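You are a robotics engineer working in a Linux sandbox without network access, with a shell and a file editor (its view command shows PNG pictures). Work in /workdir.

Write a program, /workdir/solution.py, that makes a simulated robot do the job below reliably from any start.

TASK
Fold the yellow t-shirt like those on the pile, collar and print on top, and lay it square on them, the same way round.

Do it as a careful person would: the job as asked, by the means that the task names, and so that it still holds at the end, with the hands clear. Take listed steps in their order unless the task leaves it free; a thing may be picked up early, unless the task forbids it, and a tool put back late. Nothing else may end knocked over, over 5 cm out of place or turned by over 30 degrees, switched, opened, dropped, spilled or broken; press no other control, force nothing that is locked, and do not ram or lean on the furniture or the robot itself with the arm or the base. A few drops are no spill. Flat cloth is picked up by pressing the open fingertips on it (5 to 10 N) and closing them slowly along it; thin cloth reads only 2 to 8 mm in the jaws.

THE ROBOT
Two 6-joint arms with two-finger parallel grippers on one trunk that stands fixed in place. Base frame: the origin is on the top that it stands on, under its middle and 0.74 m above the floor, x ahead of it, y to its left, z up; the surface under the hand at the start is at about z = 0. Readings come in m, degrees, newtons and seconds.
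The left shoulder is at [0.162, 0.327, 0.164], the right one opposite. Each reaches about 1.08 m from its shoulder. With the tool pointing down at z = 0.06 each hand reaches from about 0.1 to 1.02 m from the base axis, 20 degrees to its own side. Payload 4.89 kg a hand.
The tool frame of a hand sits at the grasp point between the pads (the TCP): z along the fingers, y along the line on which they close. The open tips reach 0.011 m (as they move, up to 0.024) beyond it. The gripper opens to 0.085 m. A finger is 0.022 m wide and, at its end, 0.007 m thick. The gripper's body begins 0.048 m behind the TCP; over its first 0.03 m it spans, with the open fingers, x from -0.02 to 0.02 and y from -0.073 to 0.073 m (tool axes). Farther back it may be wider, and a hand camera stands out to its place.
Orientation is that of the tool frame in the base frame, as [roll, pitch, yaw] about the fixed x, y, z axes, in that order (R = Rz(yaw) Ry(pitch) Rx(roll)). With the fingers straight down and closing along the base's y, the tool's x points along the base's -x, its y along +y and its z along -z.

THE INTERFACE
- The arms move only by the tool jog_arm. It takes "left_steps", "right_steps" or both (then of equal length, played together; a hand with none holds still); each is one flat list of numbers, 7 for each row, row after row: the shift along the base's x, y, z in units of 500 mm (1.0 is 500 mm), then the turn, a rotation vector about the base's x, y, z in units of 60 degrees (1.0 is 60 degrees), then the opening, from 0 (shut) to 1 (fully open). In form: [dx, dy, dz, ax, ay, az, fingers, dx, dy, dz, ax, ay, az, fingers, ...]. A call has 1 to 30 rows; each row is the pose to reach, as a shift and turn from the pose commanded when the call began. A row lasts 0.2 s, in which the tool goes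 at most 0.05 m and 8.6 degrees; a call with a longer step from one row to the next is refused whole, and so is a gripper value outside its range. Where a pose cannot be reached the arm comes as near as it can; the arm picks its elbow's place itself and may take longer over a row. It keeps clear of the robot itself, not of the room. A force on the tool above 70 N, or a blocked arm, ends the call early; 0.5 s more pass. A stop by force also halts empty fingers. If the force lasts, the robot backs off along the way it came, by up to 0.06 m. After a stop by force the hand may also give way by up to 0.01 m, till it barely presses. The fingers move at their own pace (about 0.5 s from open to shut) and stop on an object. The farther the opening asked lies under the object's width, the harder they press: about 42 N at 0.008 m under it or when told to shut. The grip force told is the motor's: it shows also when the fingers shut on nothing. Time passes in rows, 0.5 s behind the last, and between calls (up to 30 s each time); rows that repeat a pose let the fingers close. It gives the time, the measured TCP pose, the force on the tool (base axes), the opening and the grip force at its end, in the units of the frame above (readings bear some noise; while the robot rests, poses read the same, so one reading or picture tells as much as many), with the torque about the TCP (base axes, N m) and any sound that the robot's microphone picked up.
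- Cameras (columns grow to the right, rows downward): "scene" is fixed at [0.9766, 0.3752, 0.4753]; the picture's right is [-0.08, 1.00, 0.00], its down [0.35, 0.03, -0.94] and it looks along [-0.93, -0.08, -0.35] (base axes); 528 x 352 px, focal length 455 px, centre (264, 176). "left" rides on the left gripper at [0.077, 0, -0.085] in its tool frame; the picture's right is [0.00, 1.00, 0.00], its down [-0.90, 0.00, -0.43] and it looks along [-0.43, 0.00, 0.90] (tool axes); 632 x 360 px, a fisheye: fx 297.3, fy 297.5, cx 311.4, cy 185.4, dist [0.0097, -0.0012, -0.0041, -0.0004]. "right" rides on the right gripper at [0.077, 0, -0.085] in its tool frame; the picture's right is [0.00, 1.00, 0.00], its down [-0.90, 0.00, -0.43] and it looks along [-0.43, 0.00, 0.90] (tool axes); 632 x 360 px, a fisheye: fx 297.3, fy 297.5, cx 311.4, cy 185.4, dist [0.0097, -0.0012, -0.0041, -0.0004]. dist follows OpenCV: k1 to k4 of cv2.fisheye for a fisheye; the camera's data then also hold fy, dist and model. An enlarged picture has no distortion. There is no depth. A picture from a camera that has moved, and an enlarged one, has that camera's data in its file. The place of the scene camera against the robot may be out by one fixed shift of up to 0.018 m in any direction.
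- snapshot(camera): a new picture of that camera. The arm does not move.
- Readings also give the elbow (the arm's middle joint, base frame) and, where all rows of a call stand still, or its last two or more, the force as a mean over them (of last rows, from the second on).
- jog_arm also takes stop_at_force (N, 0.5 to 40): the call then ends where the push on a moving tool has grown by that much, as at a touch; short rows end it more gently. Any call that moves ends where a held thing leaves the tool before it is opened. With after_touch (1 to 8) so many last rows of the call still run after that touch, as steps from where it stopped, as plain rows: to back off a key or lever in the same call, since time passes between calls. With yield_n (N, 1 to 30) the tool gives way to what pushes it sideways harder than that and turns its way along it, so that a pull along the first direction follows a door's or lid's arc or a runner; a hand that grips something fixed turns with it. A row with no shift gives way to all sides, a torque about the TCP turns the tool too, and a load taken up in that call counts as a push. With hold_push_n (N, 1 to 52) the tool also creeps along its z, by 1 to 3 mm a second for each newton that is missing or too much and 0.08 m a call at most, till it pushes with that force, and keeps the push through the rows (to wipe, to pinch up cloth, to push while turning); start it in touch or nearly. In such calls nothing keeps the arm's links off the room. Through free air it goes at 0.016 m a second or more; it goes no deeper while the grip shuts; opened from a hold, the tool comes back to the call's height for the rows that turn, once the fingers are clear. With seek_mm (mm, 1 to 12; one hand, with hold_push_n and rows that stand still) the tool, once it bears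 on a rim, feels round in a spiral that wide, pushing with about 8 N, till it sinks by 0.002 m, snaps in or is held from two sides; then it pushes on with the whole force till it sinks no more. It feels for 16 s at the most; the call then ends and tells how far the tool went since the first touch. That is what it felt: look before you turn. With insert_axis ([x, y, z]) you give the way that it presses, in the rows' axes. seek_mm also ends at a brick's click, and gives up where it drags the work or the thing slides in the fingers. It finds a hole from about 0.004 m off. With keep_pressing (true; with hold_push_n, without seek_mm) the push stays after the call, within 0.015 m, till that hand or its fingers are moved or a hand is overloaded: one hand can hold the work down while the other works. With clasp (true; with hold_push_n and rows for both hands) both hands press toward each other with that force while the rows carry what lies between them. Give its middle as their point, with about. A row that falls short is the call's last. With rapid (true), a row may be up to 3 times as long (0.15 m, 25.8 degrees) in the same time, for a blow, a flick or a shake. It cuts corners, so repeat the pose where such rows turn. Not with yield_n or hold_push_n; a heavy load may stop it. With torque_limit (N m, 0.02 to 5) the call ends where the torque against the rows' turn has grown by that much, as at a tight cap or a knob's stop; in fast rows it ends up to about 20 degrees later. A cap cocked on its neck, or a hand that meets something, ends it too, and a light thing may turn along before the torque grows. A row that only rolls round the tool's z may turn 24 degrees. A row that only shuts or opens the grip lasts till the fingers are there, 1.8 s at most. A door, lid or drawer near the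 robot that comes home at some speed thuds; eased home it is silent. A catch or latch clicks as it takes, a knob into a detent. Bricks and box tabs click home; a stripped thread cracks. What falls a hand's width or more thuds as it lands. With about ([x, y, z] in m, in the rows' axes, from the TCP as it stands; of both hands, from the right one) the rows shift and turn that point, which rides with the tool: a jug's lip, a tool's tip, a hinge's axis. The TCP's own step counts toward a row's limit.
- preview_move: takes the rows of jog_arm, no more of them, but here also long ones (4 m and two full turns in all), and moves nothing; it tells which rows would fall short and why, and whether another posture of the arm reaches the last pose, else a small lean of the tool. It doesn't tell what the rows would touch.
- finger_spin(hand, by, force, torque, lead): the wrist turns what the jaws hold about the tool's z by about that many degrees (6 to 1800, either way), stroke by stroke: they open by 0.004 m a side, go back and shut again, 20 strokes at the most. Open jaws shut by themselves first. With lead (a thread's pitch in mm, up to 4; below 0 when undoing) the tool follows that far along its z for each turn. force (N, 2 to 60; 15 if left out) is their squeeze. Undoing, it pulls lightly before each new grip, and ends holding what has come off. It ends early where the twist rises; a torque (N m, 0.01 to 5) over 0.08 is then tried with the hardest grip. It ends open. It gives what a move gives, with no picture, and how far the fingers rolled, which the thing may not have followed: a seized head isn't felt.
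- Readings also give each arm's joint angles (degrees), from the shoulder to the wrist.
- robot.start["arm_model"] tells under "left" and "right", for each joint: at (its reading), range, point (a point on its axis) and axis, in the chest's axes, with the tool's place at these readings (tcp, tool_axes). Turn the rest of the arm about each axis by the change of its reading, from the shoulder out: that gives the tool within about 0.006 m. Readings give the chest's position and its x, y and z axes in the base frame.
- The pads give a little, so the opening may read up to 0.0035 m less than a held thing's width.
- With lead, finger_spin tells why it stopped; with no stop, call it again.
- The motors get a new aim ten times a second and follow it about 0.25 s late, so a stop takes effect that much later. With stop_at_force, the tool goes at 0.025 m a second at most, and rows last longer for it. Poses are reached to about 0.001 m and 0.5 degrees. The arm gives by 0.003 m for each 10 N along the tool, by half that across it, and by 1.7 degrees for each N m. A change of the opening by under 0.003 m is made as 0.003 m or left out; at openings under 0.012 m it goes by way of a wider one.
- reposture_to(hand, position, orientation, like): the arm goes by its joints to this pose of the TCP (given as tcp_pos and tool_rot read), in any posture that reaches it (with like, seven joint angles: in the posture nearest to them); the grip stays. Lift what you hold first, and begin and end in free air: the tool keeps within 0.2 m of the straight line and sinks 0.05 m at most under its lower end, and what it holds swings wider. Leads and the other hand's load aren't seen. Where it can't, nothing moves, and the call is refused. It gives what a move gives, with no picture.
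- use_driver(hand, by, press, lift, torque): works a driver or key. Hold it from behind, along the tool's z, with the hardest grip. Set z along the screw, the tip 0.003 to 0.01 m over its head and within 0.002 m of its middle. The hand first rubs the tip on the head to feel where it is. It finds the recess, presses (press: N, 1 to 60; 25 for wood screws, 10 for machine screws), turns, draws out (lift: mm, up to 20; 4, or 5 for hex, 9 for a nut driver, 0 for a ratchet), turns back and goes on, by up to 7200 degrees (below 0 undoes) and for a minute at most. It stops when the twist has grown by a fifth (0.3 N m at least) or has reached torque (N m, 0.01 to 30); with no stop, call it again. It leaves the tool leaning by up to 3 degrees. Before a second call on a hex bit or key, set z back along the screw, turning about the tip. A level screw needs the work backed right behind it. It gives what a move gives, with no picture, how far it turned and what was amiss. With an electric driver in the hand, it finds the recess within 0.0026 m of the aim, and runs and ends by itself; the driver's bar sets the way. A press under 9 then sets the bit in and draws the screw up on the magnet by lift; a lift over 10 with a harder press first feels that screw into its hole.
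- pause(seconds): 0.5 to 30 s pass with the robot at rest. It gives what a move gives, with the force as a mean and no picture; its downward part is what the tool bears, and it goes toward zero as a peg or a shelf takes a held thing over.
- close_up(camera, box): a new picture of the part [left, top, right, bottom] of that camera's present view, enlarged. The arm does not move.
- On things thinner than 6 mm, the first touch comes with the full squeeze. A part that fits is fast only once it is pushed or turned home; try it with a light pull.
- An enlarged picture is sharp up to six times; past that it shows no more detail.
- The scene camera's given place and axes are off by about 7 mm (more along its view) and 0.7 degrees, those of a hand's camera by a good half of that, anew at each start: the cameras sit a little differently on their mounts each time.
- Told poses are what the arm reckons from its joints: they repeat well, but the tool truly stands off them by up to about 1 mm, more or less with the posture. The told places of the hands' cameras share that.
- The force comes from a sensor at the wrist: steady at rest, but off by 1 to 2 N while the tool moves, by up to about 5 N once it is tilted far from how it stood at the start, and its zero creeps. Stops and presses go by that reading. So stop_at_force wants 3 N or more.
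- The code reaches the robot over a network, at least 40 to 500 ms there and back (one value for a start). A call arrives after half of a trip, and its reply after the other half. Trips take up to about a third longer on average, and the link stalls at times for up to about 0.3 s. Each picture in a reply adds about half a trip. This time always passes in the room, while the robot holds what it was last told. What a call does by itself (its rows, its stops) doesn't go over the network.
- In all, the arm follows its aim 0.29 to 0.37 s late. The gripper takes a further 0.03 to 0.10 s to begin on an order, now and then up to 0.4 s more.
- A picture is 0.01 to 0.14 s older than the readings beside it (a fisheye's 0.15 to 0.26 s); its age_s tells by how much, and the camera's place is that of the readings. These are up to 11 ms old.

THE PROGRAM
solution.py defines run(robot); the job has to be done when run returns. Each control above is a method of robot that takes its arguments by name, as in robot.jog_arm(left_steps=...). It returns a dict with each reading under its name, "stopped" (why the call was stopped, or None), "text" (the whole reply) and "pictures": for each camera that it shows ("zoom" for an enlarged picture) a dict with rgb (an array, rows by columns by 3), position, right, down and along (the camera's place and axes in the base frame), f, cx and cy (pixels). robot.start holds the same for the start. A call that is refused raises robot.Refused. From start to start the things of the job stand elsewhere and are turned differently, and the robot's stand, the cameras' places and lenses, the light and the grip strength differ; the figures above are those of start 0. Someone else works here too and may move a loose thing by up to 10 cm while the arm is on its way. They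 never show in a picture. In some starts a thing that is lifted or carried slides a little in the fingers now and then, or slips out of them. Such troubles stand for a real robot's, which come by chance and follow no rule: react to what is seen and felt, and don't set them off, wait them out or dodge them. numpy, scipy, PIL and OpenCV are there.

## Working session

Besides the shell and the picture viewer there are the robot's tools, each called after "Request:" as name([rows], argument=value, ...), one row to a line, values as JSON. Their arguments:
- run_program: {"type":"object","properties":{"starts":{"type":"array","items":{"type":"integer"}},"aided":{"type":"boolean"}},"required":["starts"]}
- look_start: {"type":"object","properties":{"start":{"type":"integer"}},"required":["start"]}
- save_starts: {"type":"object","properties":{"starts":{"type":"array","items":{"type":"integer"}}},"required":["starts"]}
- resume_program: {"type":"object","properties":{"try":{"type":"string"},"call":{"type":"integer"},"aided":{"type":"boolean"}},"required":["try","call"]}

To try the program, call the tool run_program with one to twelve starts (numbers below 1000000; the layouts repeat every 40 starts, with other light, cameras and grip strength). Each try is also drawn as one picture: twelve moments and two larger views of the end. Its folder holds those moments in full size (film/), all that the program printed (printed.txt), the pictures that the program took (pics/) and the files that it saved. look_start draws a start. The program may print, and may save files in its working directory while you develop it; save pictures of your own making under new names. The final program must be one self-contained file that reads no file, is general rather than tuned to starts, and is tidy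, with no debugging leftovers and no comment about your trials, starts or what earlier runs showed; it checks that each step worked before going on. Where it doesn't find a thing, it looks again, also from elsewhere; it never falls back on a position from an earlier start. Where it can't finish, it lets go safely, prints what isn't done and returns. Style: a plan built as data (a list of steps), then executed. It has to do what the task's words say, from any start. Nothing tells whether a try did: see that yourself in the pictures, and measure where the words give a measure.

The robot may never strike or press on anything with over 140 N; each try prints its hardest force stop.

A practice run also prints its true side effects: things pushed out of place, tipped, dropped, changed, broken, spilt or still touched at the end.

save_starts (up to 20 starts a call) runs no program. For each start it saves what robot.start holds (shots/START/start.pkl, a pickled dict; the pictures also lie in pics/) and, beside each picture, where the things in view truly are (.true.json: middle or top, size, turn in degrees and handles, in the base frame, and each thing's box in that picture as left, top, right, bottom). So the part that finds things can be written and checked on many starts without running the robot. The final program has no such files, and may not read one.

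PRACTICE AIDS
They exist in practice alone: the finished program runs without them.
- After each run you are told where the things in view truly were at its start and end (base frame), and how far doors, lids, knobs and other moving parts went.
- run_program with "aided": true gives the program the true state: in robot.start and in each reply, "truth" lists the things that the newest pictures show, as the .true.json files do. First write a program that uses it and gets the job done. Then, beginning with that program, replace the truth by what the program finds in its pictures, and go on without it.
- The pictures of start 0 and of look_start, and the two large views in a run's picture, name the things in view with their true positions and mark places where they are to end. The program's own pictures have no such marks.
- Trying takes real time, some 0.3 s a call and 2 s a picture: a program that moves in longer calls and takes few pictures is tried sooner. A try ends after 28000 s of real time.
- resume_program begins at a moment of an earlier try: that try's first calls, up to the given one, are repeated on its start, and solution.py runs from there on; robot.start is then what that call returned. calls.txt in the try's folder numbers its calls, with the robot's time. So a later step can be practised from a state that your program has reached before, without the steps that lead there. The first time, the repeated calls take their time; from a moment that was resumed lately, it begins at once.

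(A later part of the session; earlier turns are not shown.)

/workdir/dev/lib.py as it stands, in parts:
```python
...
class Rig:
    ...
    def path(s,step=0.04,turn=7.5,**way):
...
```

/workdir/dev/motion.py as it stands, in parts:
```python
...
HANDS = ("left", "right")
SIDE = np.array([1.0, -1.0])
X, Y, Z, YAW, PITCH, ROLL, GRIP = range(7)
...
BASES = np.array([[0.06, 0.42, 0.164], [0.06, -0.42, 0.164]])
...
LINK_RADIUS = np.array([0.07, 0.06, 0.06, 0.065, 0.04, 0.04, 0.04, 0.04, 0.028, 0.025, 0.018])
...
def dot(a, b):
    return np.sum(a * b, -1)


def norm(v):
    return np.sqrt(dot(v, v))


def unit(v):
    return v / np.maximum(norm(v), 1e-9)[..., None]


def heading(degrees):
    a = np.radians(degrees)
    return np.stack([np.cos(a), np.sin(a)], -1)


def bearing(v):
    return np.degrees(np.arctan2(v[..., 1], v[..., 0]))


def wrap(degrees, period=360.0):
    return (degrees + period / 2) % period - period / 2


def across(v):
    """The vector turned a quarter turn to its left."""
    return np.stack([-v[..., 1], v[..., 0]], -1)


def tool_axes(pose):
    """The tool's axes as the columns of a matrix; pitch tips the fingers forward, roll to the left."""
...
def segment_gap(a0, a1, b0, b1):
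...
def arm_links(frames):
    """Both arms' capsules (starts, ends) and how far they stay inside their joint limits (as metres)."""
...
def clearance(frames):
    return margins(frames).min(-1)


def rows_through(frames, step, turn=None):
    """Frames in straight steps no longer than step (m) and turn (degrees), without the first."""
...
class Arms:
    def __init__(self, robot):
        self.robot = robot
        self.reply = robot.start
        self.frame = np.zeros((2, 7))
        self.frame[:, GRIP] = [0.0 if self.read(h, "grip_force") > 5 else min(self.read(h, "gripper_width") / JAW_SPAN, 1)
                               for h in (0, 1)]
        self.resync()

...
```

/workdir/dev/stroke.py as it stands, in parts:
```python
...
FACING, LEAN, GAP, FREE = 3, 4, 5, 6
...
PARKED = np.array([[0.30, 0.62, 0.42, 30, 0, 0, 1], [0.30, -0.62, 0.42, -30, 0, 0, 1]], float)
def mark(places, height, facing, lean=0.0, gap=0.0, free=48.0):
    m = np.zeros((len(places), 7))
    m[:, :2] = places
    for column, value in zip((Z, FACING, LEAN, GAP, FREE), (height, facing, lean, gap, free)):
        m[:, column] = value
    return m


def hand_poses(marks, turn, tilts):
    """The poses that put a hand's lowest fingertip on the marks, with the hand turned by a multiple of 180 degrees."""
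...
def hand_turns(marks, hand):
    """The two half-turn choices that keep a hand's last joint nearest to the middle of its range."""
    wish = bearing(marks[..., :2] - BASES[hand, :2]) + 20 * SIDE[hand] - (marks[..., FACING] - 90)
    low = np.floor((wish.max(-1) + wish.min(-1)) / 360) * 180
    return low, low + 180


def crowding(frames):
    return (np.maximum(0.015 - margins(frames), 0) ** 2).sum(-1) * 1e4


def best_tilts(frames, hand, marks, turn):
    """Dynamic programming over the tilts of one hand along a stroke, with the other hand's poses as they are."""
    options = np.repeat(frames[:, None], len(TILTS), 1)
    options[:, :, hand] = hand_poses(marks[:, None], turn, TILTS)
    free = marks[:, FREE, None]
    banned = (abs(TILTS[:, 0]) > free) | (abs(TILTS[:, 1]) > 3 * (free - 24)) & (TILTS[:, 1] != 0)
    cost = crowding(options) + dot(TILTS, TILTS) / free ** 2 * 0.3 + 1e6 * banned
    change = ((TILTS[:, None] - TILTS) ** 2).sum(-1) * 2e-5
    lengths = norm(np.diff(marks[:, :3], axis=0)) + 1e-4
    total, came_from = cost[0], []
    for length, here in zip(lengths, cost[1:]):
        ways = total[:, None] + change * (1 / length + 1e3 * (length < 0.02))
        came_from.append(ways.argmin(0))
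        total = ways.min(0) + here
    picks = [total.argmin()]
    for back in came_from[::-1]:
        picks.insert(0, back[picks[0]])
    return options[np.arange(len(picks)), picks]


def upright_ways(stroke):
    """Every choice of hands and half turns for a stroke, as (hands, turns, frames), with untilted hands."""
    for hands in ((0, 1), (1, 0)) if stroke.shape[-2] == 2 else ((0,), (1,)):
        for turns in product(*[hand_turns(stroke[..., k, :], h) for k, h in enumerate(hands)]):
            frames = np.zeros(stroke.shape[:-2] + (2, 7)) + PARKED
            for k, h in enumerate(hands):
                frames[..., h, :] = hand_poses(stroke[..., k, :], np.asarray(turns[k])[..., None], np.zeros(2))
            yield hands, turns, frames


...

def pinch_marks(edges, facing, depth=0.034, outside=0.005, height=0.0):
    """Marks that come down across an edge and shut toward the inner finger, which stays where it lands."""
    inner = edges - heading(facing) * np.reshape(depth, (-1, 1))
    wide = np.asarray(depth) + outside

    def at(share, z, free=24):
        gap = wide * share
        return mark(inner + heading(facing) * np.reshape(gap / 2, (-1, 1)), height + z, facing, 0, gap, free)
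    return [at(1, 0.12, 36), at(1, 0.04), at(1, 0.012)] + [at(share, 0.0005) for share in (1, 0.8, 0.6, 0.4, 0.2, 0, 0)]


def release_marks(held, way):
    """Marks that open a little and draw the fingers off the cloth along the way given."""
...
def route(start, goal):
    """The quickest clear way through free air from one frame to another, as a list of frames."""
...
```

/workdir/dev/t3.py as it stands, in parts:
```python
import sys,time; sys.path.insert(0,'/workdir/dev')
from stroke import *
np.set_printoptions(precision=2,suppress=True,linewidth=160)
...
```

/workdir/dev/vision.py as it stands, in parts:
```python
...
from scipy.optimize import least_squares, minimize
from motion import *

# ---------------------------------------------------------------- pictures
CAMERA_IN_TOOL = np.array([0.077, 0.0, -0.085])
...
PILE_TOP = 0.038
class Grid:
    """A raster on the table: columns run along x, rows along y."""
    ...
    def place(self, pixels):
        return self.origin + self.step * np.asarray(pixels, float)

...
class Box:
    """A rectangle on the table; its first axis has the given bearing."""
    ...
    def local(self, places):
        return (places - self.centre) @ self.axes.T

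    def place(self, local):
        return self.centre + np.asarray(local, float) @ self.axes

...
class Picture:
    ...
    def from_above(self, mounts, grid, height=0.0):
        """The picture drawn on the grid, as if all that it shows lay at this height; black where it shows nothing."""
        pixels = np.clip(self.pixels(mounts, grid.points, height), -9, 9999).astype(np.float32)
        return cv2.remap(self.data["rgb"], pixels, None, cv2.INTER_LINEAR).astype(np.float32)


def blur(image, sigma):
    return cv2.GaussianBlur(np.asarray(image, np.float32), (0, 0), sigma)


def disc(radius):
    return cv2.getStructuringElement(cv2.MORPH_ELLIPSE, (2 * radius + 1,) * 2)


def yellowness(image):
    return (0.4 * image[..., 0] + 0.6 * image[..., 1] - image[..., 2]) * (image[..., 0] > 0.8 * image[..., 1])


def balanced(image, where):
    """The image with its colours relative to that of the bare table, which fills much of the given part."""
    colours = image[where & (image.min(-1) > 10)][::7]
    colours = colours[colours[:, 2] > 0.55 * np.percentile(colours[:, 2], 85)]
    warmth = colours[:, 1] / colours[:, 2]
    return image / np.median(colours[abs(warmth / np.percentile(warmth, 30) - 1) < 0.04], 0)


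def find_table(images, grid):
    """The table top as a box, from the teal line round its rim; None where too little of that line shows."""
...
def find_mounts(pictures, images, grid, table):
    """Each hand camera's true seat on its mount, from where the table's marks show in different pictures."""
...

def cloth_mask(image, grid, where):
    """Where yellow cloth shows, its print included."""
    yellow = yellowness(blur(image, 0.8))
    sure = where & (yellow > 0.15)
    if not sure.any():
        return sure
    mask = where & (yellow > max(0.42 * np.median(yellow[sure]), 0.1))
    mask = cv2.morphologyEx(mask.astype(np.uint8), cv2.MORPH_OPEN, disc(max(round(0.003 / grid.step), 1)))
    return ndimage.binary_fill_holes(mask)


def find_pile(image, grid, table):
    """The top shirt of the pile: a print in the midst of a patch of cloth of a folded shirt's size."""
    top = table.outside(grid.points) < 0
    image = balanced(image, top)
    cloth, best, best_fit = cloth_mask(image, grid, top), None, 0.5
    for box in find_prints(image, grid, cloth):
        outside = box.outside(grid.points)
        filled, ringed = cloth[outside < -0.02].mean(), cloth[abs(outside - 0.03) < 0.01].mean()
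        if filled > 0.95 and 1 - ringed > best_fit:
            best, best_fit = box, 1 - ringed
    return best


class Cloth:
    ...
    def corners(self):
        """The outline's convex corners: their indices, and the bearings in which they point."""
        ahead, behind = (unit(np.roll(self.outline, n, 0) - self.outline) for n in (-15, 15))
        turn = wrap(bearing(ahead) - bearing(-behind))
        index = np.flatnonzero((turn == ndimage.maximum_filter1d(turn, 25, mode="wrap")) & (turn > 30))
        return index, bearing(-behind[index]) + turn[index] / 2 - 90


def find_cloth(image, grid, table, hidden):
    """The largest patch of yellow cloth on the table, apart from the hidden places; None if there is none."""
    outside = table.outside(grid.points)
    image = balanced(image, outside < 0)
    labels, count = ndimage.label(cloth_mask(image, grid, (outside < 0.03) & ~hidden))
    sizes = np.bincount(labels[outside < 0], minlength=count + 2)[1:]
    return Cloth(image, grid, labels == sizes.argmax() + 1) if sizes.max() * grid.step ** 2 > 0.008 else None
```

View /workdir/dev/v.png

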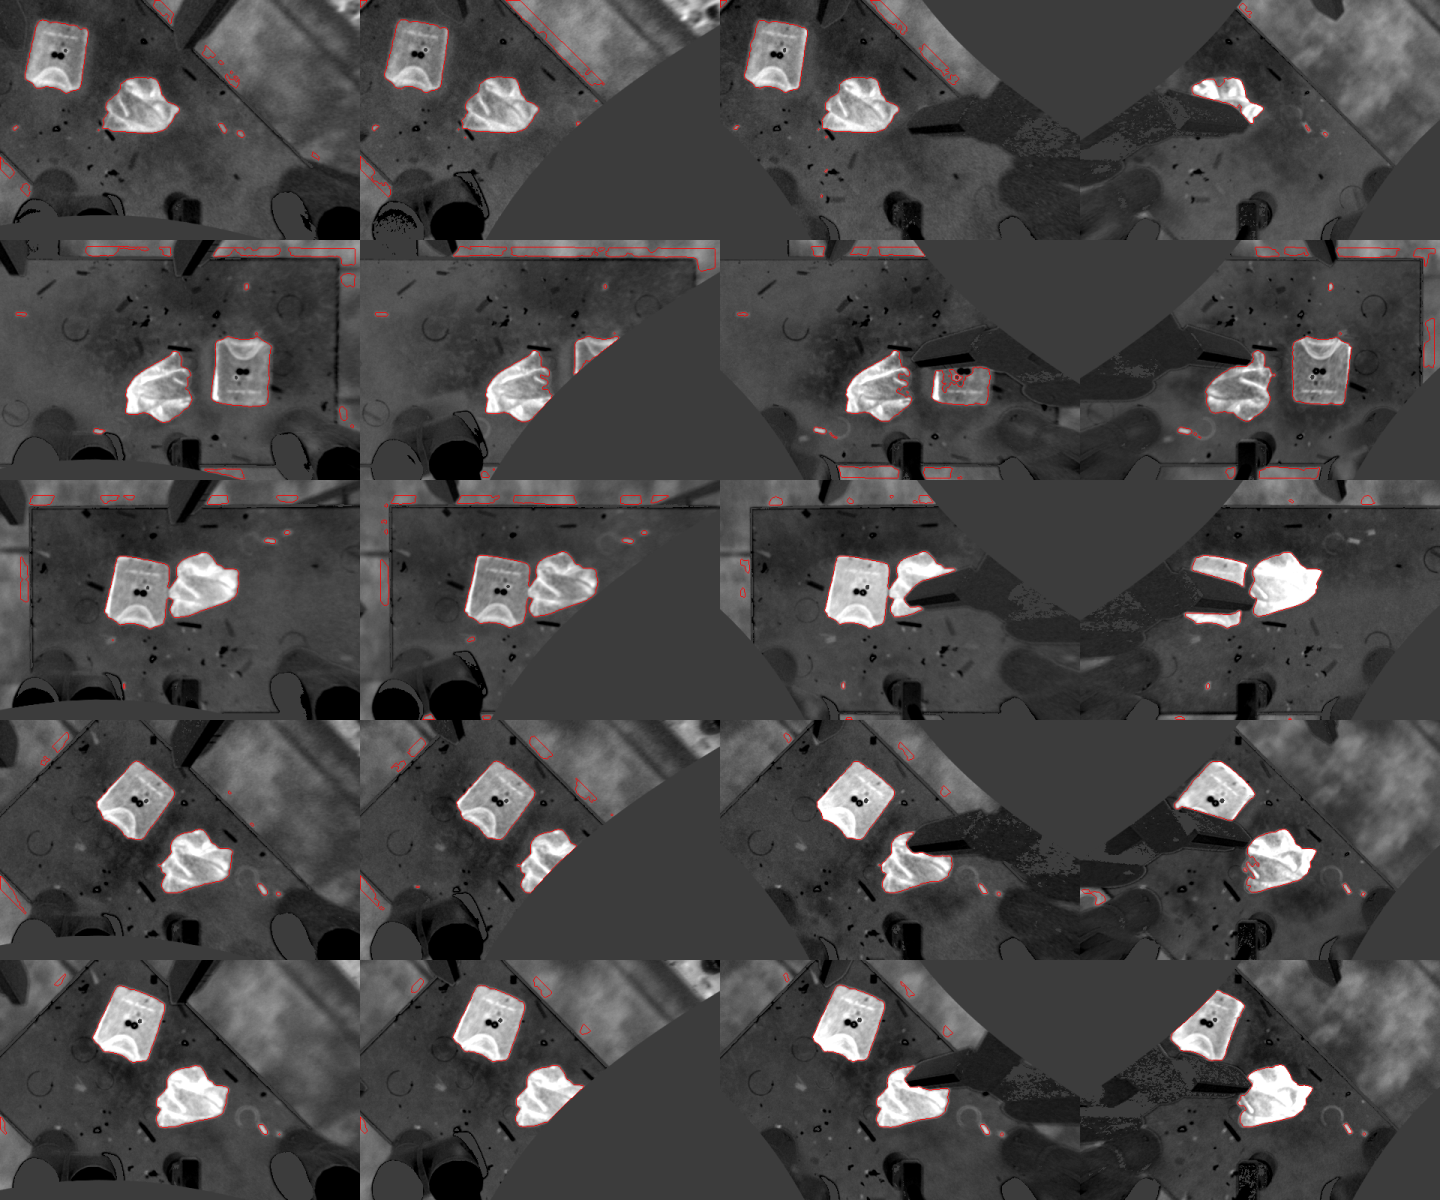

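```bash
cd /workdir/dev; python3 - <<'E'
s=open('vision.py').read()
a=s.index('def cloth_mask'); b=s.index('def find_pile')
s=s[:a]+'''def cloth_mask(image, grid, table):
    """Where yellow cloth shows, its print included; past the table's rim it must stand out from the floor."""
    image, outside = blur(image, 0.8), table.outside(grid.points)
    yellow = yellowness(image)
    sure = (outside < 0) & (yellow > 0.15)
    if not sure.any():
        return sure
    level, light = np.median(yellow[sure]), np.median(image[sure, 1])
    mask = (yellow > max(0.42 * level, 0.1)) & ((outside < 0) | (outside < 0.1) & (image[..., 1] > 0.65 * light))
    mask = cv2.morphologyEx(mask.astype(np.uint8), cv2.MORPH_OPEN, disc(max(round(0.003 / grid.step), 1)))
    return ndimage.binary_fill_holes(mask)


'''+s[b:]
s=s.replace('''    top = table.outside(grid.points) < 0
    image = balanced(image, top)
    cloth, best, best_fit = cloth_mask(image, grid, top), None, 0.5''','''    image = balanced(image, table.outside(grid.points) < 0)
    cloth, best, best_fit = cloth_mask(image, grid, table), None, 0.5''')
s=s.replace("cloth_mask(image, grid, (outside < 0.03) & ~hidden))","cloth_mask(image, grid, table) & ~hidden)")
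s+='''

def hidden_share(frames, hand, places):
    """The share of places on the table that a hand's camera cannot see in each frame."""
    axes, tcp = tool_axes(frames[..., hand, :]), frames[..., hand, None, :3]
    camera = tcp + (axes @ CAMERA_IN_TOOL)[..., None, :]
    targets = np.pad(places, ((0, 0), (0, 1)))
    x, y, z = np.moveaxis((targets - camera) @ axes, -1, 0)
    down, along = -0.9 * x - 0.43 * z, -0.43 * x + 0.9 * z
    off_axis = np.hypot(y, down)
    column, row = np.degrees(np.arctan2(off_axis, along)) / off_axis * np.array([abs(y), down])
    hidden = (column > 55) | (abs(row) > 33) | (row > 8 - np.maximum(column - 30, 0) / 3) & (column > 15)
    a, b, _ = arm_links(frames)
    for h, links in ((hand, slice(0, 5)), (1 - hand, slice(0, 11))):
        gaps = segment_gap(camera[..., None, :], targets[:, None], a[..., h, None, links, :], b[..., h, None, links, :])
        hidden |= (gaps < LINK_RADIUS[links] + 0.01).any(-1)
    return hidden.mean(-1)


def viewpoint(places, now):
    """The hand and the frame from which to look at places on the table: all in sight, and from right above."""
    middle, best = (places.min(0) + places.max(0)) / 2, []
    for hand in (0, 1):
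        azimuth, frames, slants = bearing(middle - BASES[hand, :2]), [], []
        for back, turn, height, (reach, swing) in product((0, 0.08, 0.16, 0.26, -0.1), range(-90, 91, 30), (0.52, 0.45),
                                                          ((0.3, 40), (0.3, 85), (0.36, 0))):
            frame, yaw = PARKED.copy(), azimuth + turn
            swing *= SIDE[1 - hand]
            frame[1 - hand, [X, Y, YAW]] = [*BASES[1 - hand, :2] + reach * heading(swing), swing]
            pitch = -20 + 90 * back * np.cos(np.radians(turn))
            frame[hand] = [*middle - back * heading(azimuth) + 0.1 * heading(yaw), height, yaw, pitch, 0, 1]
            frames.append(frame)
            slants.append(abs(back) + 0.52 - height)
        frames = np.array(frames)
        effort = norm(frames[..., :3] - now[:, :3]).max(-1) + abs(frames[..., YAW] - now[:, YAW]).max(-1) / 165
        cost = 20 * hidden_share(frames, hand, places) + 6 * np.array(slants) + 0.5 * effort + 5 * crowding(frames)
        best.append((cost.min(), hand, frames[cost.argmin()]))
    return min(best, key=lambda option: option[0])[1:]
'''
s=s.replace("from motion import *","from stroke import *")
open('vision.py','w').write(s)

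s=open('stroke.py').read()
a=s.index('def upright_ways'); b=s.index('def pinch_marks')
s=s[:a]+'''def upright_frames(stroke, hands, turns):
    frames = np.zeros(stroke.shape[:-2] + (2, 7)) + PARKED
    for k, h in enumerate(hands):
        frames[..., h, :] = hand_poses(stroke[..., k, :], np.asarray(turns[k])[..., None], np.zeros(2))
    return frames


def choices(stroke, orders=((0, 1), (1, 0))):
    """Every choice of hands and of their half turns for a stroke."""
    return [(hands, turns) for hands in orders
            for turns in product(*[hand_turns(stroke[..., k, :], h) for k, h in enumerate(hands)])]


class Way:
    """A stroke done with given hands and half turns, the hands tilted where they need it."""

    def __init__(self, stroke, hands, turns):
        self.marks, self.hands, self.turns = stroke, hands, turns
        self.frames = upright_frames(stroke, hands, turns)
        if clearance(self.frames).min() < 0.012:
            for k in list(range(len(hands))) * len(hands):
                self.frames = best_tilts(self.frames, hands[k], stroke[:, k], turns[k])
        rows = rows_through(self.frames, 0.06)
        self.room = clearance(rows).min()
        self.cost = crowding(rows).max() + np.mean(self.frames[..., PITCH] ** 2) / 400


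def best_way(strokes, orders=((0, 1), (1, 0))):
    """The easiest way to do any one of the strokes."""
    options = [(stroke, *choice) for stroke in map(np.array, strokes) for choice in choices(stroke, orders)]
    options.sort(key=lambda option: np.sqrt(crowding(upright_frames(*option))).mean())
    ways = []
    for option in options:
        ways.append(Way(*option))
        if min(way.cost for way in ways) < 0.3 * len(ways):
            break
    return min(ways, key=lambda way: way.cost)


def placed(marks, origins, angles):
    """Marks given in a frame of their own, set down at each of many origins and bearings."""
    out = np.repeat(np.array(marks)[None], len(angles), 0)
    ahead = heading(angles)[:, None, None]
    out[..., :2] = origins[:, None, None] + out[..., X, None] * ahead + out[..., Y, None] * across(ahead)
    out[..., FACING] += angles[:, None, None]
    return out


'''+s[b:]
s=s.replace("3 * (free - 24))","3 * (free - 24))")
open('stroke.py','w').write(s)
E
cat > job.py <<'E'
from vision import *
import dev  # DEV

# ---------------------------------------------------------------- room on the table
SHIRT_LENGTH, SHIRT_WIDTH = 0.43, 0.32
FOLDED_HALF_WIDTH = 0.088
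WIDE_GRID = Grid((0.3, 0), np.array([0.65, 0.95]), 0.0025)
SITE_GRID = Grid((0.3, 0), np.array([0.9, 1.2]), 0.01)


class Site:
    """What it costs to have cloth lie at each place: over the rim, or near the pile or the robot."""

    def __init__(self, table, pile):
        p = SITE_GRID.points
        self.rim = np.minimum(table.outside(p) + 0.035, 0.2).clip(0) ** 2 * 400
        gaps = [pile.outside(p) - 0.02, norm(p) - 0.07] + [norm(p - base[:2]) - 0.11 for base in BASES]
        self.things = sum(np.minimum(0.04 - gap, 0.1).clip(0) ** 2 for gap in gaps) * 700
        room = np.min(gaps + [-table.outside(p), 0.3 - abs(p[..., X] - 0.33), 0.4 - abs(p[..., Y])], 0)
        self.middle = p.reshape(-1, 2)[room.argmax()]

    def costs(self, layer, origins, angles, local):
        ahead = heading(angles)[:, None]
        places = origins[:, None] + local[:, :1] * ahead + local[:, 1:] * across(ahead)
        column, row = np.moveaxis(np.rint((places - SITE_GRID.origin) / SITE_GRID.step).astype(int), -1, 0)
        values = layer[row.clip(0, layer.shape[0] - 1), column.clip(0, layer.shape[1] - 1)]
        return values.max(-1) + 3 * values.mean(-1)

    def placings(self, profile, angles):
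        """The roomiest origins for each bearing of a patch with this profile of (distance ahead, half width)."""
        def patch(rows):
            return np.array([(along, share * half) for along, half in rows for share in np.linspace(-1, 1, 7)])
        spots = np.stack(np.meshgrid(np.arange(-0.1, 0.7, 0.015), np.arange(-0.55, 0.55, 0.015)), -1).reshape(-1, 2)
        length, found = profile[-1][0], []
        for angle in angles:
            turned = np.full(len(spots), float(angle))
            cost = self.costs(self.rim + self.things, spots, turned, patch(profile))
            cost += 0.3 * self.costs(self.things, spots, turned, patch([(length + 0.06, 0.13)]))
            cost += 6 * norm(spots + length / 2 * heading(angle) - (0.35, 0)) ** 2
            order = np.argsort(cost)
            found += [(*spots[k], angle, cost[k]) for k in order[[0, 2, 5, 9, 14, 22, 34, 50, 75, 110]]]
        found = np.array(found)
        return found[:, :2], found[:, 2], found[:, 3]


FLAT_PROFILE = [(0, 0.16), (0.08, 0.16), (0.16, 0.16), (0.23, 0.17), (0.3, 0.205), (0.37, 0.17), (0.43, 0.06)]
# Where the hands must get to when they fold a shirt whose hem is at the origin and whose collar lies along x.
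FOLD_REACHES = [[mark([(0.03, side * a), (0.32, side * b)], 0, side * 90) for a, b in ((0.14, 0.19), (0.04, 0))]
                for side in (1, -1)] + [[mark([(along, -0.08), (along, 0.08)], 0, 180) for along in (0.02, 0.38)]]


def lay_marks(half, length, facing, lean):
    """Marks that lay a hanging cloth out along x and draw it straight, ending with the grips beside the origin."""
    def at(along, height, lean=0.0, free=48):
        return mark([(along, half[0]), (along, half[1])], height, facing, lean, 0, free)
    marks = [at(length + 0.08, length + 0.04), at(0.75 * length + 0.04, 0.75 * length),
             at(0.5 * length, 0.48 * length, lean / 3), at(0.25 * length, 0.2 * length, 2 * lean / 3),
             at(0.05, 0.02, lean, 36), at(0.015, 0.008, lean, 36)]
    return marks + release_marks(marks[-1], np.array([180.0, 180.0]))


def swing_marks(start, end):
    """Marks that carry two grips from one mark to another, turning them about their middle."""
    turn, middle = end[..., 0, FACING] - start[0, FACING], start[:, :2].mean(0)
    spans, marks = start[:, :2] - middle, []
    for share in (0.25, 0.5, 0.75):
        m, ahead = start + (end - start) * share, heading(turn * share)[..., None, :]
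        m[..., :2] = m[..., :2].mean(-2, keepdims=True) + spans[:, :1] * ahead + spans[:, 1:] * across(ahead)
        marks.append(m)
    return np.stack(marks, -3)


def plan_lay(site, held, way, flips, is_hem):
    """The best way to lay out what hangs from the held mark, and the places that it will cover."""
    half = norm(held[0, :2] - held[1, :2]) / 2
    length = 0.41 if half < 0.19 else 0.34
    profile = FLAT_PROFILE if is_hem else [(length * s, half + 0.02 + (0.13 - half) * s) for s in np.linspace(0, 1, 6)]
    options = []
    for flip in flips:
        facing = 0.0 if flip else 180.0
        origins, angles, costs = site.placings(profile, held[0, FACING] - facing + np.arange(-120, 121, 7.5))
        sides = dot(held[:, :2] - held[:, :2].mean(0), across(heading(held[0, FACING] - facing)))
        strokes = placed(lay_marks(sides, length, facing, 40 if flip else -25), origins, angles)
        strokes = np.concatenate([swing_marks(held, strokes[:, 0]), strokes], 1)
        costs += np.sqrt(crowding(upright_frames(strokes[:, [1, 3, 5, 8, 14]], way.hands, way.turns)).max(-1)) / 2
        costs += abs(strokes[:, -1, 0, FACING] - held[0, FACING]) / 300 + 0.3 * flip
        for reach in FOLD_REACHES if is_hem else []:
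            marks = placed(reach, origins, angles)
            costs += np.sqrt(np.min([crowding(upright_frames(marks, *c)).max(-1) for c in choices(marks)], 0)) / 3
        options += [(costs[k], strokes[k], Box(origins[k], angles[k], (0, 0))) for k in np.argsort(costs)[:8]]
    tried = []
    for cost, stroke, box in sorted(options, key=lambda option: option[0]):
        lay = Way(stroke, way.hands, way.turns)
        tried.append((cost + lay.cost, lay, box))
        if lay.room > 0.003:
            break
    cost, lay, box = min(tried, key=lambda option: option[0])
    dev.log('lay', box.centre, box.angle, 'cost', cost, 'room', lay.room, len(tried))  # DEV
    return lay, box.place([(along, side * width) for along, width in profile for side in (1, -1)])


# ---------------------------------------------------------------- the job
SURVEY = np.array([[[0.40, 0.27, 0.58, 0, -20, 0, 1], [0.40, -0.27, 0.58, 0, -20, 0, 1]],
                   [[0.36, 0.33, 0.52, 50, -20, 0, 1], [0.36, -0.33, 0.52, -50, -20, 0, 1]],
                   [[0.38, 0.20, 0.46, -50, -20, 0, 1], [0.38, -0.20, 0.46, 50, -20, 0, 1]]], float)
PINCH_MARKS = 10


class Setback(Exception):
    """A step did not work."""


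def fringe(places, margin):
    """Places on the rim of what the given ones span, and a margin beyond."""
    ways = heading(np.arange(0, 360, 20.0))
    return places[(ways @ places.T).argmax(-1)] + margin * ways


class Job:
    def __init__(self, robot):
        self.robot, self.arms = robot, Arms(robot)
        self.mounts = np.zeros((2, 6))
        self.table = self.pile = self.cloth = None
        self.expected = None

    # -------------------------------------------------------- looking
    def go(self, frame, rest=0):
        self.arms.move(route(self.arms.frame, frame) + [frame] * rest, 0.11)

    def snapshot(self, hand):
        return Picture(self.robot.snapshot(camera=HANDS[hand])["pictures"][HANDS[hand]], hand)

    def note_pile(self, picture):
        pile = find_pile(picture.from_above(self.mounts, WIDE_GRID, PILE_TOP), WIDE_GRID, self.table)
        self.pile = pile or self.pile
        return pile is not None

    def cloth_in(self, picture, grid, height=0.006):
        camera = picture.camera(self.mounts)[0]
        over_pile = camera[:2] + (grid.points - camera[:2]) * (camera[2] - PILE_TOP) / (camera[2] - height)
        hidden = np.minimum(self.pile.outside(grid.points), self.pile.outside(over_pile)) < 0.012
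        return find_cloth(picture.from_above(self.mounts, grid, height), grid, self.table, hidden)

    def survey(self):
        pictures = []
        for frame in SURVEY:
            self.go(frame, rest=3)
            pictures += [self.snapshot(hand) for hand in (0, 1)]
        images = [picture.from_above(self.mounts, WIDE_GRID) for picture in pictures]
        self.table = find_table(images, WIDE_GRID)
        if self.table is None:
            raise Setback("the table's rim was not found")
        self.mounts = find_mounts(pictures, images, WIDE_GRID, self.table)
        self.table = find_table([p.from_above(self.mounts, WIDE_GRID) for p in pictures], WIDE_GRID) or self.table
        if not any(self.note_pile(picture) for picture in pictures):
            raise Setback("the pile was not found")
        cloths = [cloth for cloth in (self.cloth_in(picture, WIDE_GRID) for picture in pictures[:2]) if cloth]
        if not cloths:
            raise Setback("the loose shirt was not found")
        self.expected = max(cloths, key=lambda cloth: cloth.area).outline
        dev.log('survey', self.table.centre, self.table.angle, self.table.half, self.pile.centre, self.pile.angle, find_mounts.info, self.mounts.ravel() * 1000)  # DEV

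    def look_from_above(self, places):
        """Takes a hand's camera over the places and returns its picture."""
        hand, frame = viewpoint(places, self.arms.frame)
        self.go(frame, rest=3)
        return self.snapshot(hand)

    def enlarge(self, picture, places):
        pixels = picture.pixels(self.mounts, places, 0.0)
        size = picture.data["rgb"].shape[1::-1]
        box = [*np.clip(pixels.min(0), 0, size), *np.clip(pixels.max(0), 0, size)]
        reply = self.robot.close_up(camera=HANDS[picture.hand], box=[int(v) for v in box])
        dev.truth(reply)  # DEV
        return Picture(reply["pictures"]["zoom"], picture.hand)

    def look(self, height=0.006):
        """Finds the loose shirt anew, where it is expected or else wherever it shows, and the pile with it."""
        places = fringe(self.expected, 0.03)
        for _ in range(3):
            picture = self.look_from_above(places)
            self.note_pile(picture)
            cloth = self.cloth_in(picture, WIDE_GRID)
            if cloth is None:
                self.survey()
                places = fringe(self.expected, 0.03)
                continue
            places = fringe(cloth.outline, 0.015)
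            if hidden_share(self.arms.frame, picture.hand, places) == 0:
                break
            places = fringe(cloth.outline, 0.05)
        low, high = places.min(0), places.max(0)
        grid = Grid((low + high) / 2, (high - low) / 2 + 0.06, 0.001)
        self.cloth = self.cloth_in(self.enlarge(picture, fringe(places, 0.04)), grid, height)
        if self.cloth is None:
            raise Setback("the loose shirt was not found")
        self.expected = self.cloth.outline
        dev.cloth(self)  # DEV
        return self.cloth

    # -------------------------------------------------------- handling
    def holding(self, hands):
        return [0.0006 < self.arms.read(h, "gripper_width") < 0.03 for h in hands]

    def pinch(self, way):
        """Does the first marks of a stroke, which pinch the cloth; tells which grips took it."""
        self.arms.move(route(self.arms.frame, way.frames[0]) + [way.frames[1]] * 2, 0.11)
        self.arms.resync()
        self.arms.move(way.frames[2:PINCH_MARKS])
        return self.holding(way.hands)

    def stretch(self, way, most):
        """Draws the hands apart till the cloth between them is taut; returns the mark that they then hold."""
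        held, start = way.marks[-1].copy(), self.arms.frame.copy()
        span = held[0, :2] - held[1, :2]
        apart = np.outer((0.5, -0.5), unit(span))
        goal = start.copy()
        goal[way.hands, :2] += apart * max(most - norm(span), 0.002)
        self.arms.play(rows_through([start, goal], 0.005), stop_at_force=3.5)
        held[:, :2] += (self.arms.frame - start)[way.hands, :2] - 0.004 * apart
        return held

    def spread(self, edges, facings, depth, flips, is_hem, most):
        """Pinches two places on the cloth's rim, lifts it, pulls it taut between them and lays it out."""
        site, strokes = Site(self.table, self.pile), []
        for order in ([0, 1], [1, 0]):
            marks = pinch_marks(edges[order], facings[order], depth)
            held = marks[-1]
            span = held[0, :2] - held[1, :2]
            turn = wrap(90 - bearing(span))
            square = bearing(span) + 90 * np.sign(dot(heading(facings).sum(0), across(span)) + 1e-9)
            facing = held[:, FACING] + wrap(square - held[:, FACING])
            marks.append(mark(held[:, :2], 0.08, held[:, FACING]))
            middle = held[:, :2].mean(0)
            for share in (0.15, 0.4, 0.7, 1):
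                spans = np.outer((0.5, -0.5), norm(span) * heading(bearing(span) + turn * share))
                turned = held[:, FACING] + (facing + turn - held[:, FACING]) * share
                marks.append(mark(middle + (site.middle - middle) * share + spans, 0.47 * share ** 0.5, turned))
            strokes.append(marks)
        way = best_way(strokes, [(0, 1)])
        dev.log('pick', way.cost, way.room)  # DEV
        if not all(self.pinch(way)):
            self.arms.move(way.frames[PINCH_MARKS - 2::-3])
            return False
        self.arms.move(way.frames[PINCH_MARKS:])
        held = self.stretch(way, most)
        dev.log('span', norm(held[0, :2] - held[1, :2]), self.holding((0, 1)))  # DEV
        way.turns = np.array(way.turns) + held[:, FACING] - held[0, FACING]
        held[:, FACING] = held[0, FACING]
        lay, self.expected = plan_lay(site, held, way, flips, is_hem)
        self.arms.move(lay.frames[:9])
        self.arms.move(lay.frames[9:])
        return True
E
cat > dev.py <<'E'
import os,sys,pickle,cv2,numpy as np,time
np.set_printoptions(precision=3,suppress=True,linewidth=200)
N=0; T=None; PILE=None
def start():
    sys.stdout=open('log.txt','w',buffering=1)
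    return int(os.getcwd().split('start')[-1].split('_')[0])
def log(*a): print(*[np.round(x,3) if isinstance(x,(float,np.floating)) else x for x in a],flush=True)
def truth(r):
    global T; T=None
    for t in r.get('truth',[]):
        if 'own_corners' in t: T=t
def draw(c,marks=()):
    im=np.clip(c.image*105,0,255).astype(np.uint8); px=lambda p:tuple(((np.array(p[:2])-c.grid.origin)/c.grid.step).astype(int).tolist())
    for p,col in marks: cv2.circle(im,px(p),7,col,2)
    return np.ascontiguousarray(im.transpose(1,0,2)[::-1,::-1,::-1])
def cloth(job):
    global N; c=job.cloth; N+=1
    pickle.dump(dict(image=c.image.astype(np.float16),origin=c.grid.origin,step=c.grid.step,mask=c.mask,T=T,table=(job.table.centre,job.table.angle,job.table.half),pile=(job.pile.centre,job.pile.angle)),open(f'c{N:02d}.pkl','wb'))
    log('LOOK',N,'t',job.arms.reply['time_s'],'area',c.area,'pile',job.pile.centre,job.pile.angle,T and (T['own_corners'][:2],T['lies_open'],T['top_z']))
    show(c)
def show(c,pts=()):
    m=[(p,(255,0,0)) for p in pts]
    if T: m+=[(p,(0,80,255)) for p in T['own_corners'][:2]]+[(T['neck'],(0,255,0))]
    im=draw(c,m); S=640; h,w=im.shape[:2]; out=np.zeros((max(S,h),max(S,w),3),np.uint8); a,b=(out.shape[0]-h)//2,(out.shape[1]-w)//2; out[a:a+h,b:b+w]=im
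    a,b=(out.shape[0]-S)//2,(out.shape[1]-S)//2; cv2.imwrite(f'c{N:02d}.jpg',out[a:a+S,b:b+S])
E
cat > ../solution.py <<'E'
import sys,os,traceback; sys.path.insert(0,'/workdir/dev')
from job import *
def run(robot):
    k=dev.start(); pol=(k//40)%3
    try:
        j=Job(robot); j.survey(); last=None
        for it in range(7):
            c=j.look(); idx,fac=c.corners(); P=c.outline[idx]; T=dev.T
            ok=(j.table.outside(P)<-0.0)&(j.pile.outside(P)>0.04); P,fac=P[ok],fac[ok]
            D=norm(P[:,None]-P); pair=None; hem=False
            if T and it>=2:
                d=norm(P[:,None]-np.array(T['own_corners'])[:2,:2]); i=d.argmin(0)
                if d.min(0).max()<0.045 and D[i[0],i[1]]>0.13: pair=i; hem=True
            if pair is None:
                if last is None or pol==0: S=D
                else:
                    t=norm(P[:,None]-last).min(-1)
                    S=(t[:,None]+t+np.minimum(D,0.3)*1.2)*(D>0.14) if pol==1 else D*(t>t.max()-0.01)[:,None]
                pair=np.array(np.unravel_index(S.argmax(),S.shape))
            E,F=P[pair],fac[pair]
            if hem and D[pair[0],pair[1]]>0.24:
                u=unit(E[1]-E[0]); n=across(u)*np.sign(dot(across(u),E.mean(0)-c.centre)); E=E+np.array([u,-u])*0.018; F=np.full(2,bearing(n))
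            dev.show(c,E); dev.log('ACT',hem,E,F)
            if j.spread(E,F,0.028,(0,) if hem else (0,1),hem,0.33 if hem else 0.52):
                last=np.array([j.expected[0],j.expected[1]])
        j.look()
    except Exception: traceback.print_exc(file=sys.stdout)
E
cat > fake.py <<'E'
# offline dry run of the planners with a real survey
import pickle,time,sys
from job import *
class A:
    def __init__(s): s.frame=SURVEY[-1].copy(); s.worst=1; s.t=0
    def move(s,fr,step=0.048,**k):
        r=rows_through([s.frame,*fr],step); c=clearance(r).min(); s.worst=min(s.worst,c); s.frame=r[-1]; s.t+=len(r)*0.2+0.7
    def play(s,r,**k): s.frame=r[-1]
    def resync(s): pass
    def read(s,h,n): return 0.003
def job(k):
    d=f'/workdir/runs/021_start{k}'; P,T=pickle.load(open(d+'/survey.pkl','rb')); P=[Picture(p,i%2) for i,p in enumerate(P)]
    j=Job.__new__(Job); j.arms=A(); j.mounts,j.table=pickle.load(open(d+'/cal.pkl','rb')); j.pile=None; any(j.note_pile(p) for p in P); j.cloth=j.cloth_in(P[0],WIDE_GRID); return j
if __name__=='__main__':
  out=[]
  for k in (2,9,19,21,22,23,24,25,30,28,7,14):
    j=job(k); c=j.cloth; idx,fac=c.corners(); P=c.outline[idx]; ok=j.pile.outside(P)>0.04; P,fac=P[ok],fac[ok]; D=norm(P[:,None]-P); pair=np.array(np.unravel_index(D.argmax(),D.shape))
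    t=time.time(); h,f=viewpoint(fringe(c.outline,0.03),j.arms.frame); j.go(f); print('==',k,'view',h,f[h],hidden_share(f,h,fringe(c.outline,0.03)),round(time.time()-t,1))
    j.spread(P[pair],fac[pair],0.028,(0,1),True,0.28); h,f=viewpoint(fringe(j.expected,0.03),j.arms.frame); j.go(f); print('  worst',round(j.arms.worst,3),'sim',round(j.arms.t),'cpu',round(time.time()-t,1),hidden_share(f,h,fringe(j.expected,0.03)))
    im=np.clip(c.image*90,0,255).astype(np.uint8); e=j.expected; e=np.vstack([e[::2],e[::-2]]); cv2.polylines(im,[((e-c.grid.origin)/c.grid.step).astype(np.int32)],True,(255,0,0),2); out.append(im.transpose(1,0,2)[::-1,::-1,::-1][40:460,100:660])
  cv2.imwrite('v.png',cv2.resize(np.vstack([np.hstack(out[i:i+4]) for i in (0,4,8)]),None,fx=0.7,fy=0.7,interpolation=cv2.INTER_AREA))
E
rm -f v.png; python3 fake.py
```

```text
== 2 view 1 [  0.325  -0.05    0.52    5.392 -20.      0.      1.   ] 0.0 0.1
pick 0.42 0.021
span 0.276 [True, True]
lay [ 0.065 -0.025] -382.5 cost 10.627 room 0.013 2
  worst 0.007 sim 21 cpu 2.7 0.0
== 9 view 0 [  0.286   0.004   0.52  -37.579 -20.      0.      1.   ] 0.0 0.1
pick 0.177 0.011
span 0.276 [True, True]
lay [0.65  0.125] -180.0 cost 1.087 room 0.014 1
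  worst 0.011 sim 21 cpu 2.1 0.0
== 19 view 1 [  0.433  -0.056   0.52   19.78  -20.      0.      1.   ] 0.0 0.1
pick 0.0 0.033
span 0.276 [True, True]
lay [ 0.56 -0.01] -142.5 cost 2.452 room 0.026 1
  worst 0.018 sim 20 cpu 2.1 0.0
== 21 view 0 [  0.372   0.028   0.52  -75.715 -20.      0.      1.   ] 0.0 0.1
pick 0.0 0.025
span 0.276 [True, True]
lay [0.11 0.02] 7.5 cost 2.157 room 0.013 1
  worst 0.007 sim 20 cpu 2.1 0.0
== 22 view 1 [  0.352  -0.02    0.52   29.687 -20.      0.      1.   ] 0.0 0.1
pick 0.024 0.018
span 0.276 [True, True]
lay [ 0.095 -0.1  ] -15.0 cost 8.699 room 0.004 1
  worst 0.004 sim 21 cpu 2.2 0.0
== 23 view 1 [  0.342  -0.042   0.52    3.851 -20.      0.      1.   ] 0.0 0.1
pick 0.0 0.042
span 0.276 [True, True]
lay [0.335 0.125] -112.5 cost 11.067 room -0.001 6
  worst -0.003 sim 21 cpu 2.7 0.0
== 24 view 1 [  0.422  -0.048   0.52   -4.572 -20.      0.      1.   ] 0.0 0.1
pick 0.0 0.042
span 0.276 [True, True]
lay [0.095 0.005] -360.0 cost 2.948 room 0.012 1
  worst -0.004 sim 23 cpu 2.3 0.0
== 25 view 1 [  0.354   0.023   0.52   81.055 -20.      0.      1.   ] 0.0 0.1
pick 0.0 0.026
span 0.276 [True, True]
lay [ 0.59 -0.1 ] -540.0 cost 0.513 room 0.012 1
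  worst 0.012 sim 22 cpu 1.9 0.0
== 30 view 0 [  0.326   0.036   0.52   -6.018 -20.      0.      1.   ] 0.0 0.1
pick 0.0 0.023
span 0.276 [True, True]
lay [ 0.035 -0.04 ] -7.5 cost 16.978 room -0.001 16
  worst -0.001 sim 21 cpu 3.8 0.0
== 28 view 1 [  0.368   0.007   0.52   78.749 -20.      0.      1.   ] 0.0 0.1
pick 0.136 0.011
span 0.276 [True, True]
lay [ 0.62  -0.175] -180.0 cost 5.266 room 0.012 1
  worst 0.011 sim 20 cpu 2.2 0.0
== 7 view 1 [  0.411   0.05    0.52  133.425 -20.      0.      1.   ] 0.0 0.1
pick 0.0 0.041
span 0.276 [True, True]
lay [ 0.605 -0.055] -180.0 cost 0.328 room 0.021 1
  worst 0.021 sim 21 cpu 2.0 0.0
== 14 view 0 [   0.362   -0.047    0.52  -108.199  -20.       0.       1.   ] 0.0 0.1
pick 0.0 0.038
span 0.276 [True, True]
lay [ 0.59 -0.1 ] -180.0 cost 0.767 room 0.012 1
  worst 0.012 sim 20 cpu 1.9 0.0
```

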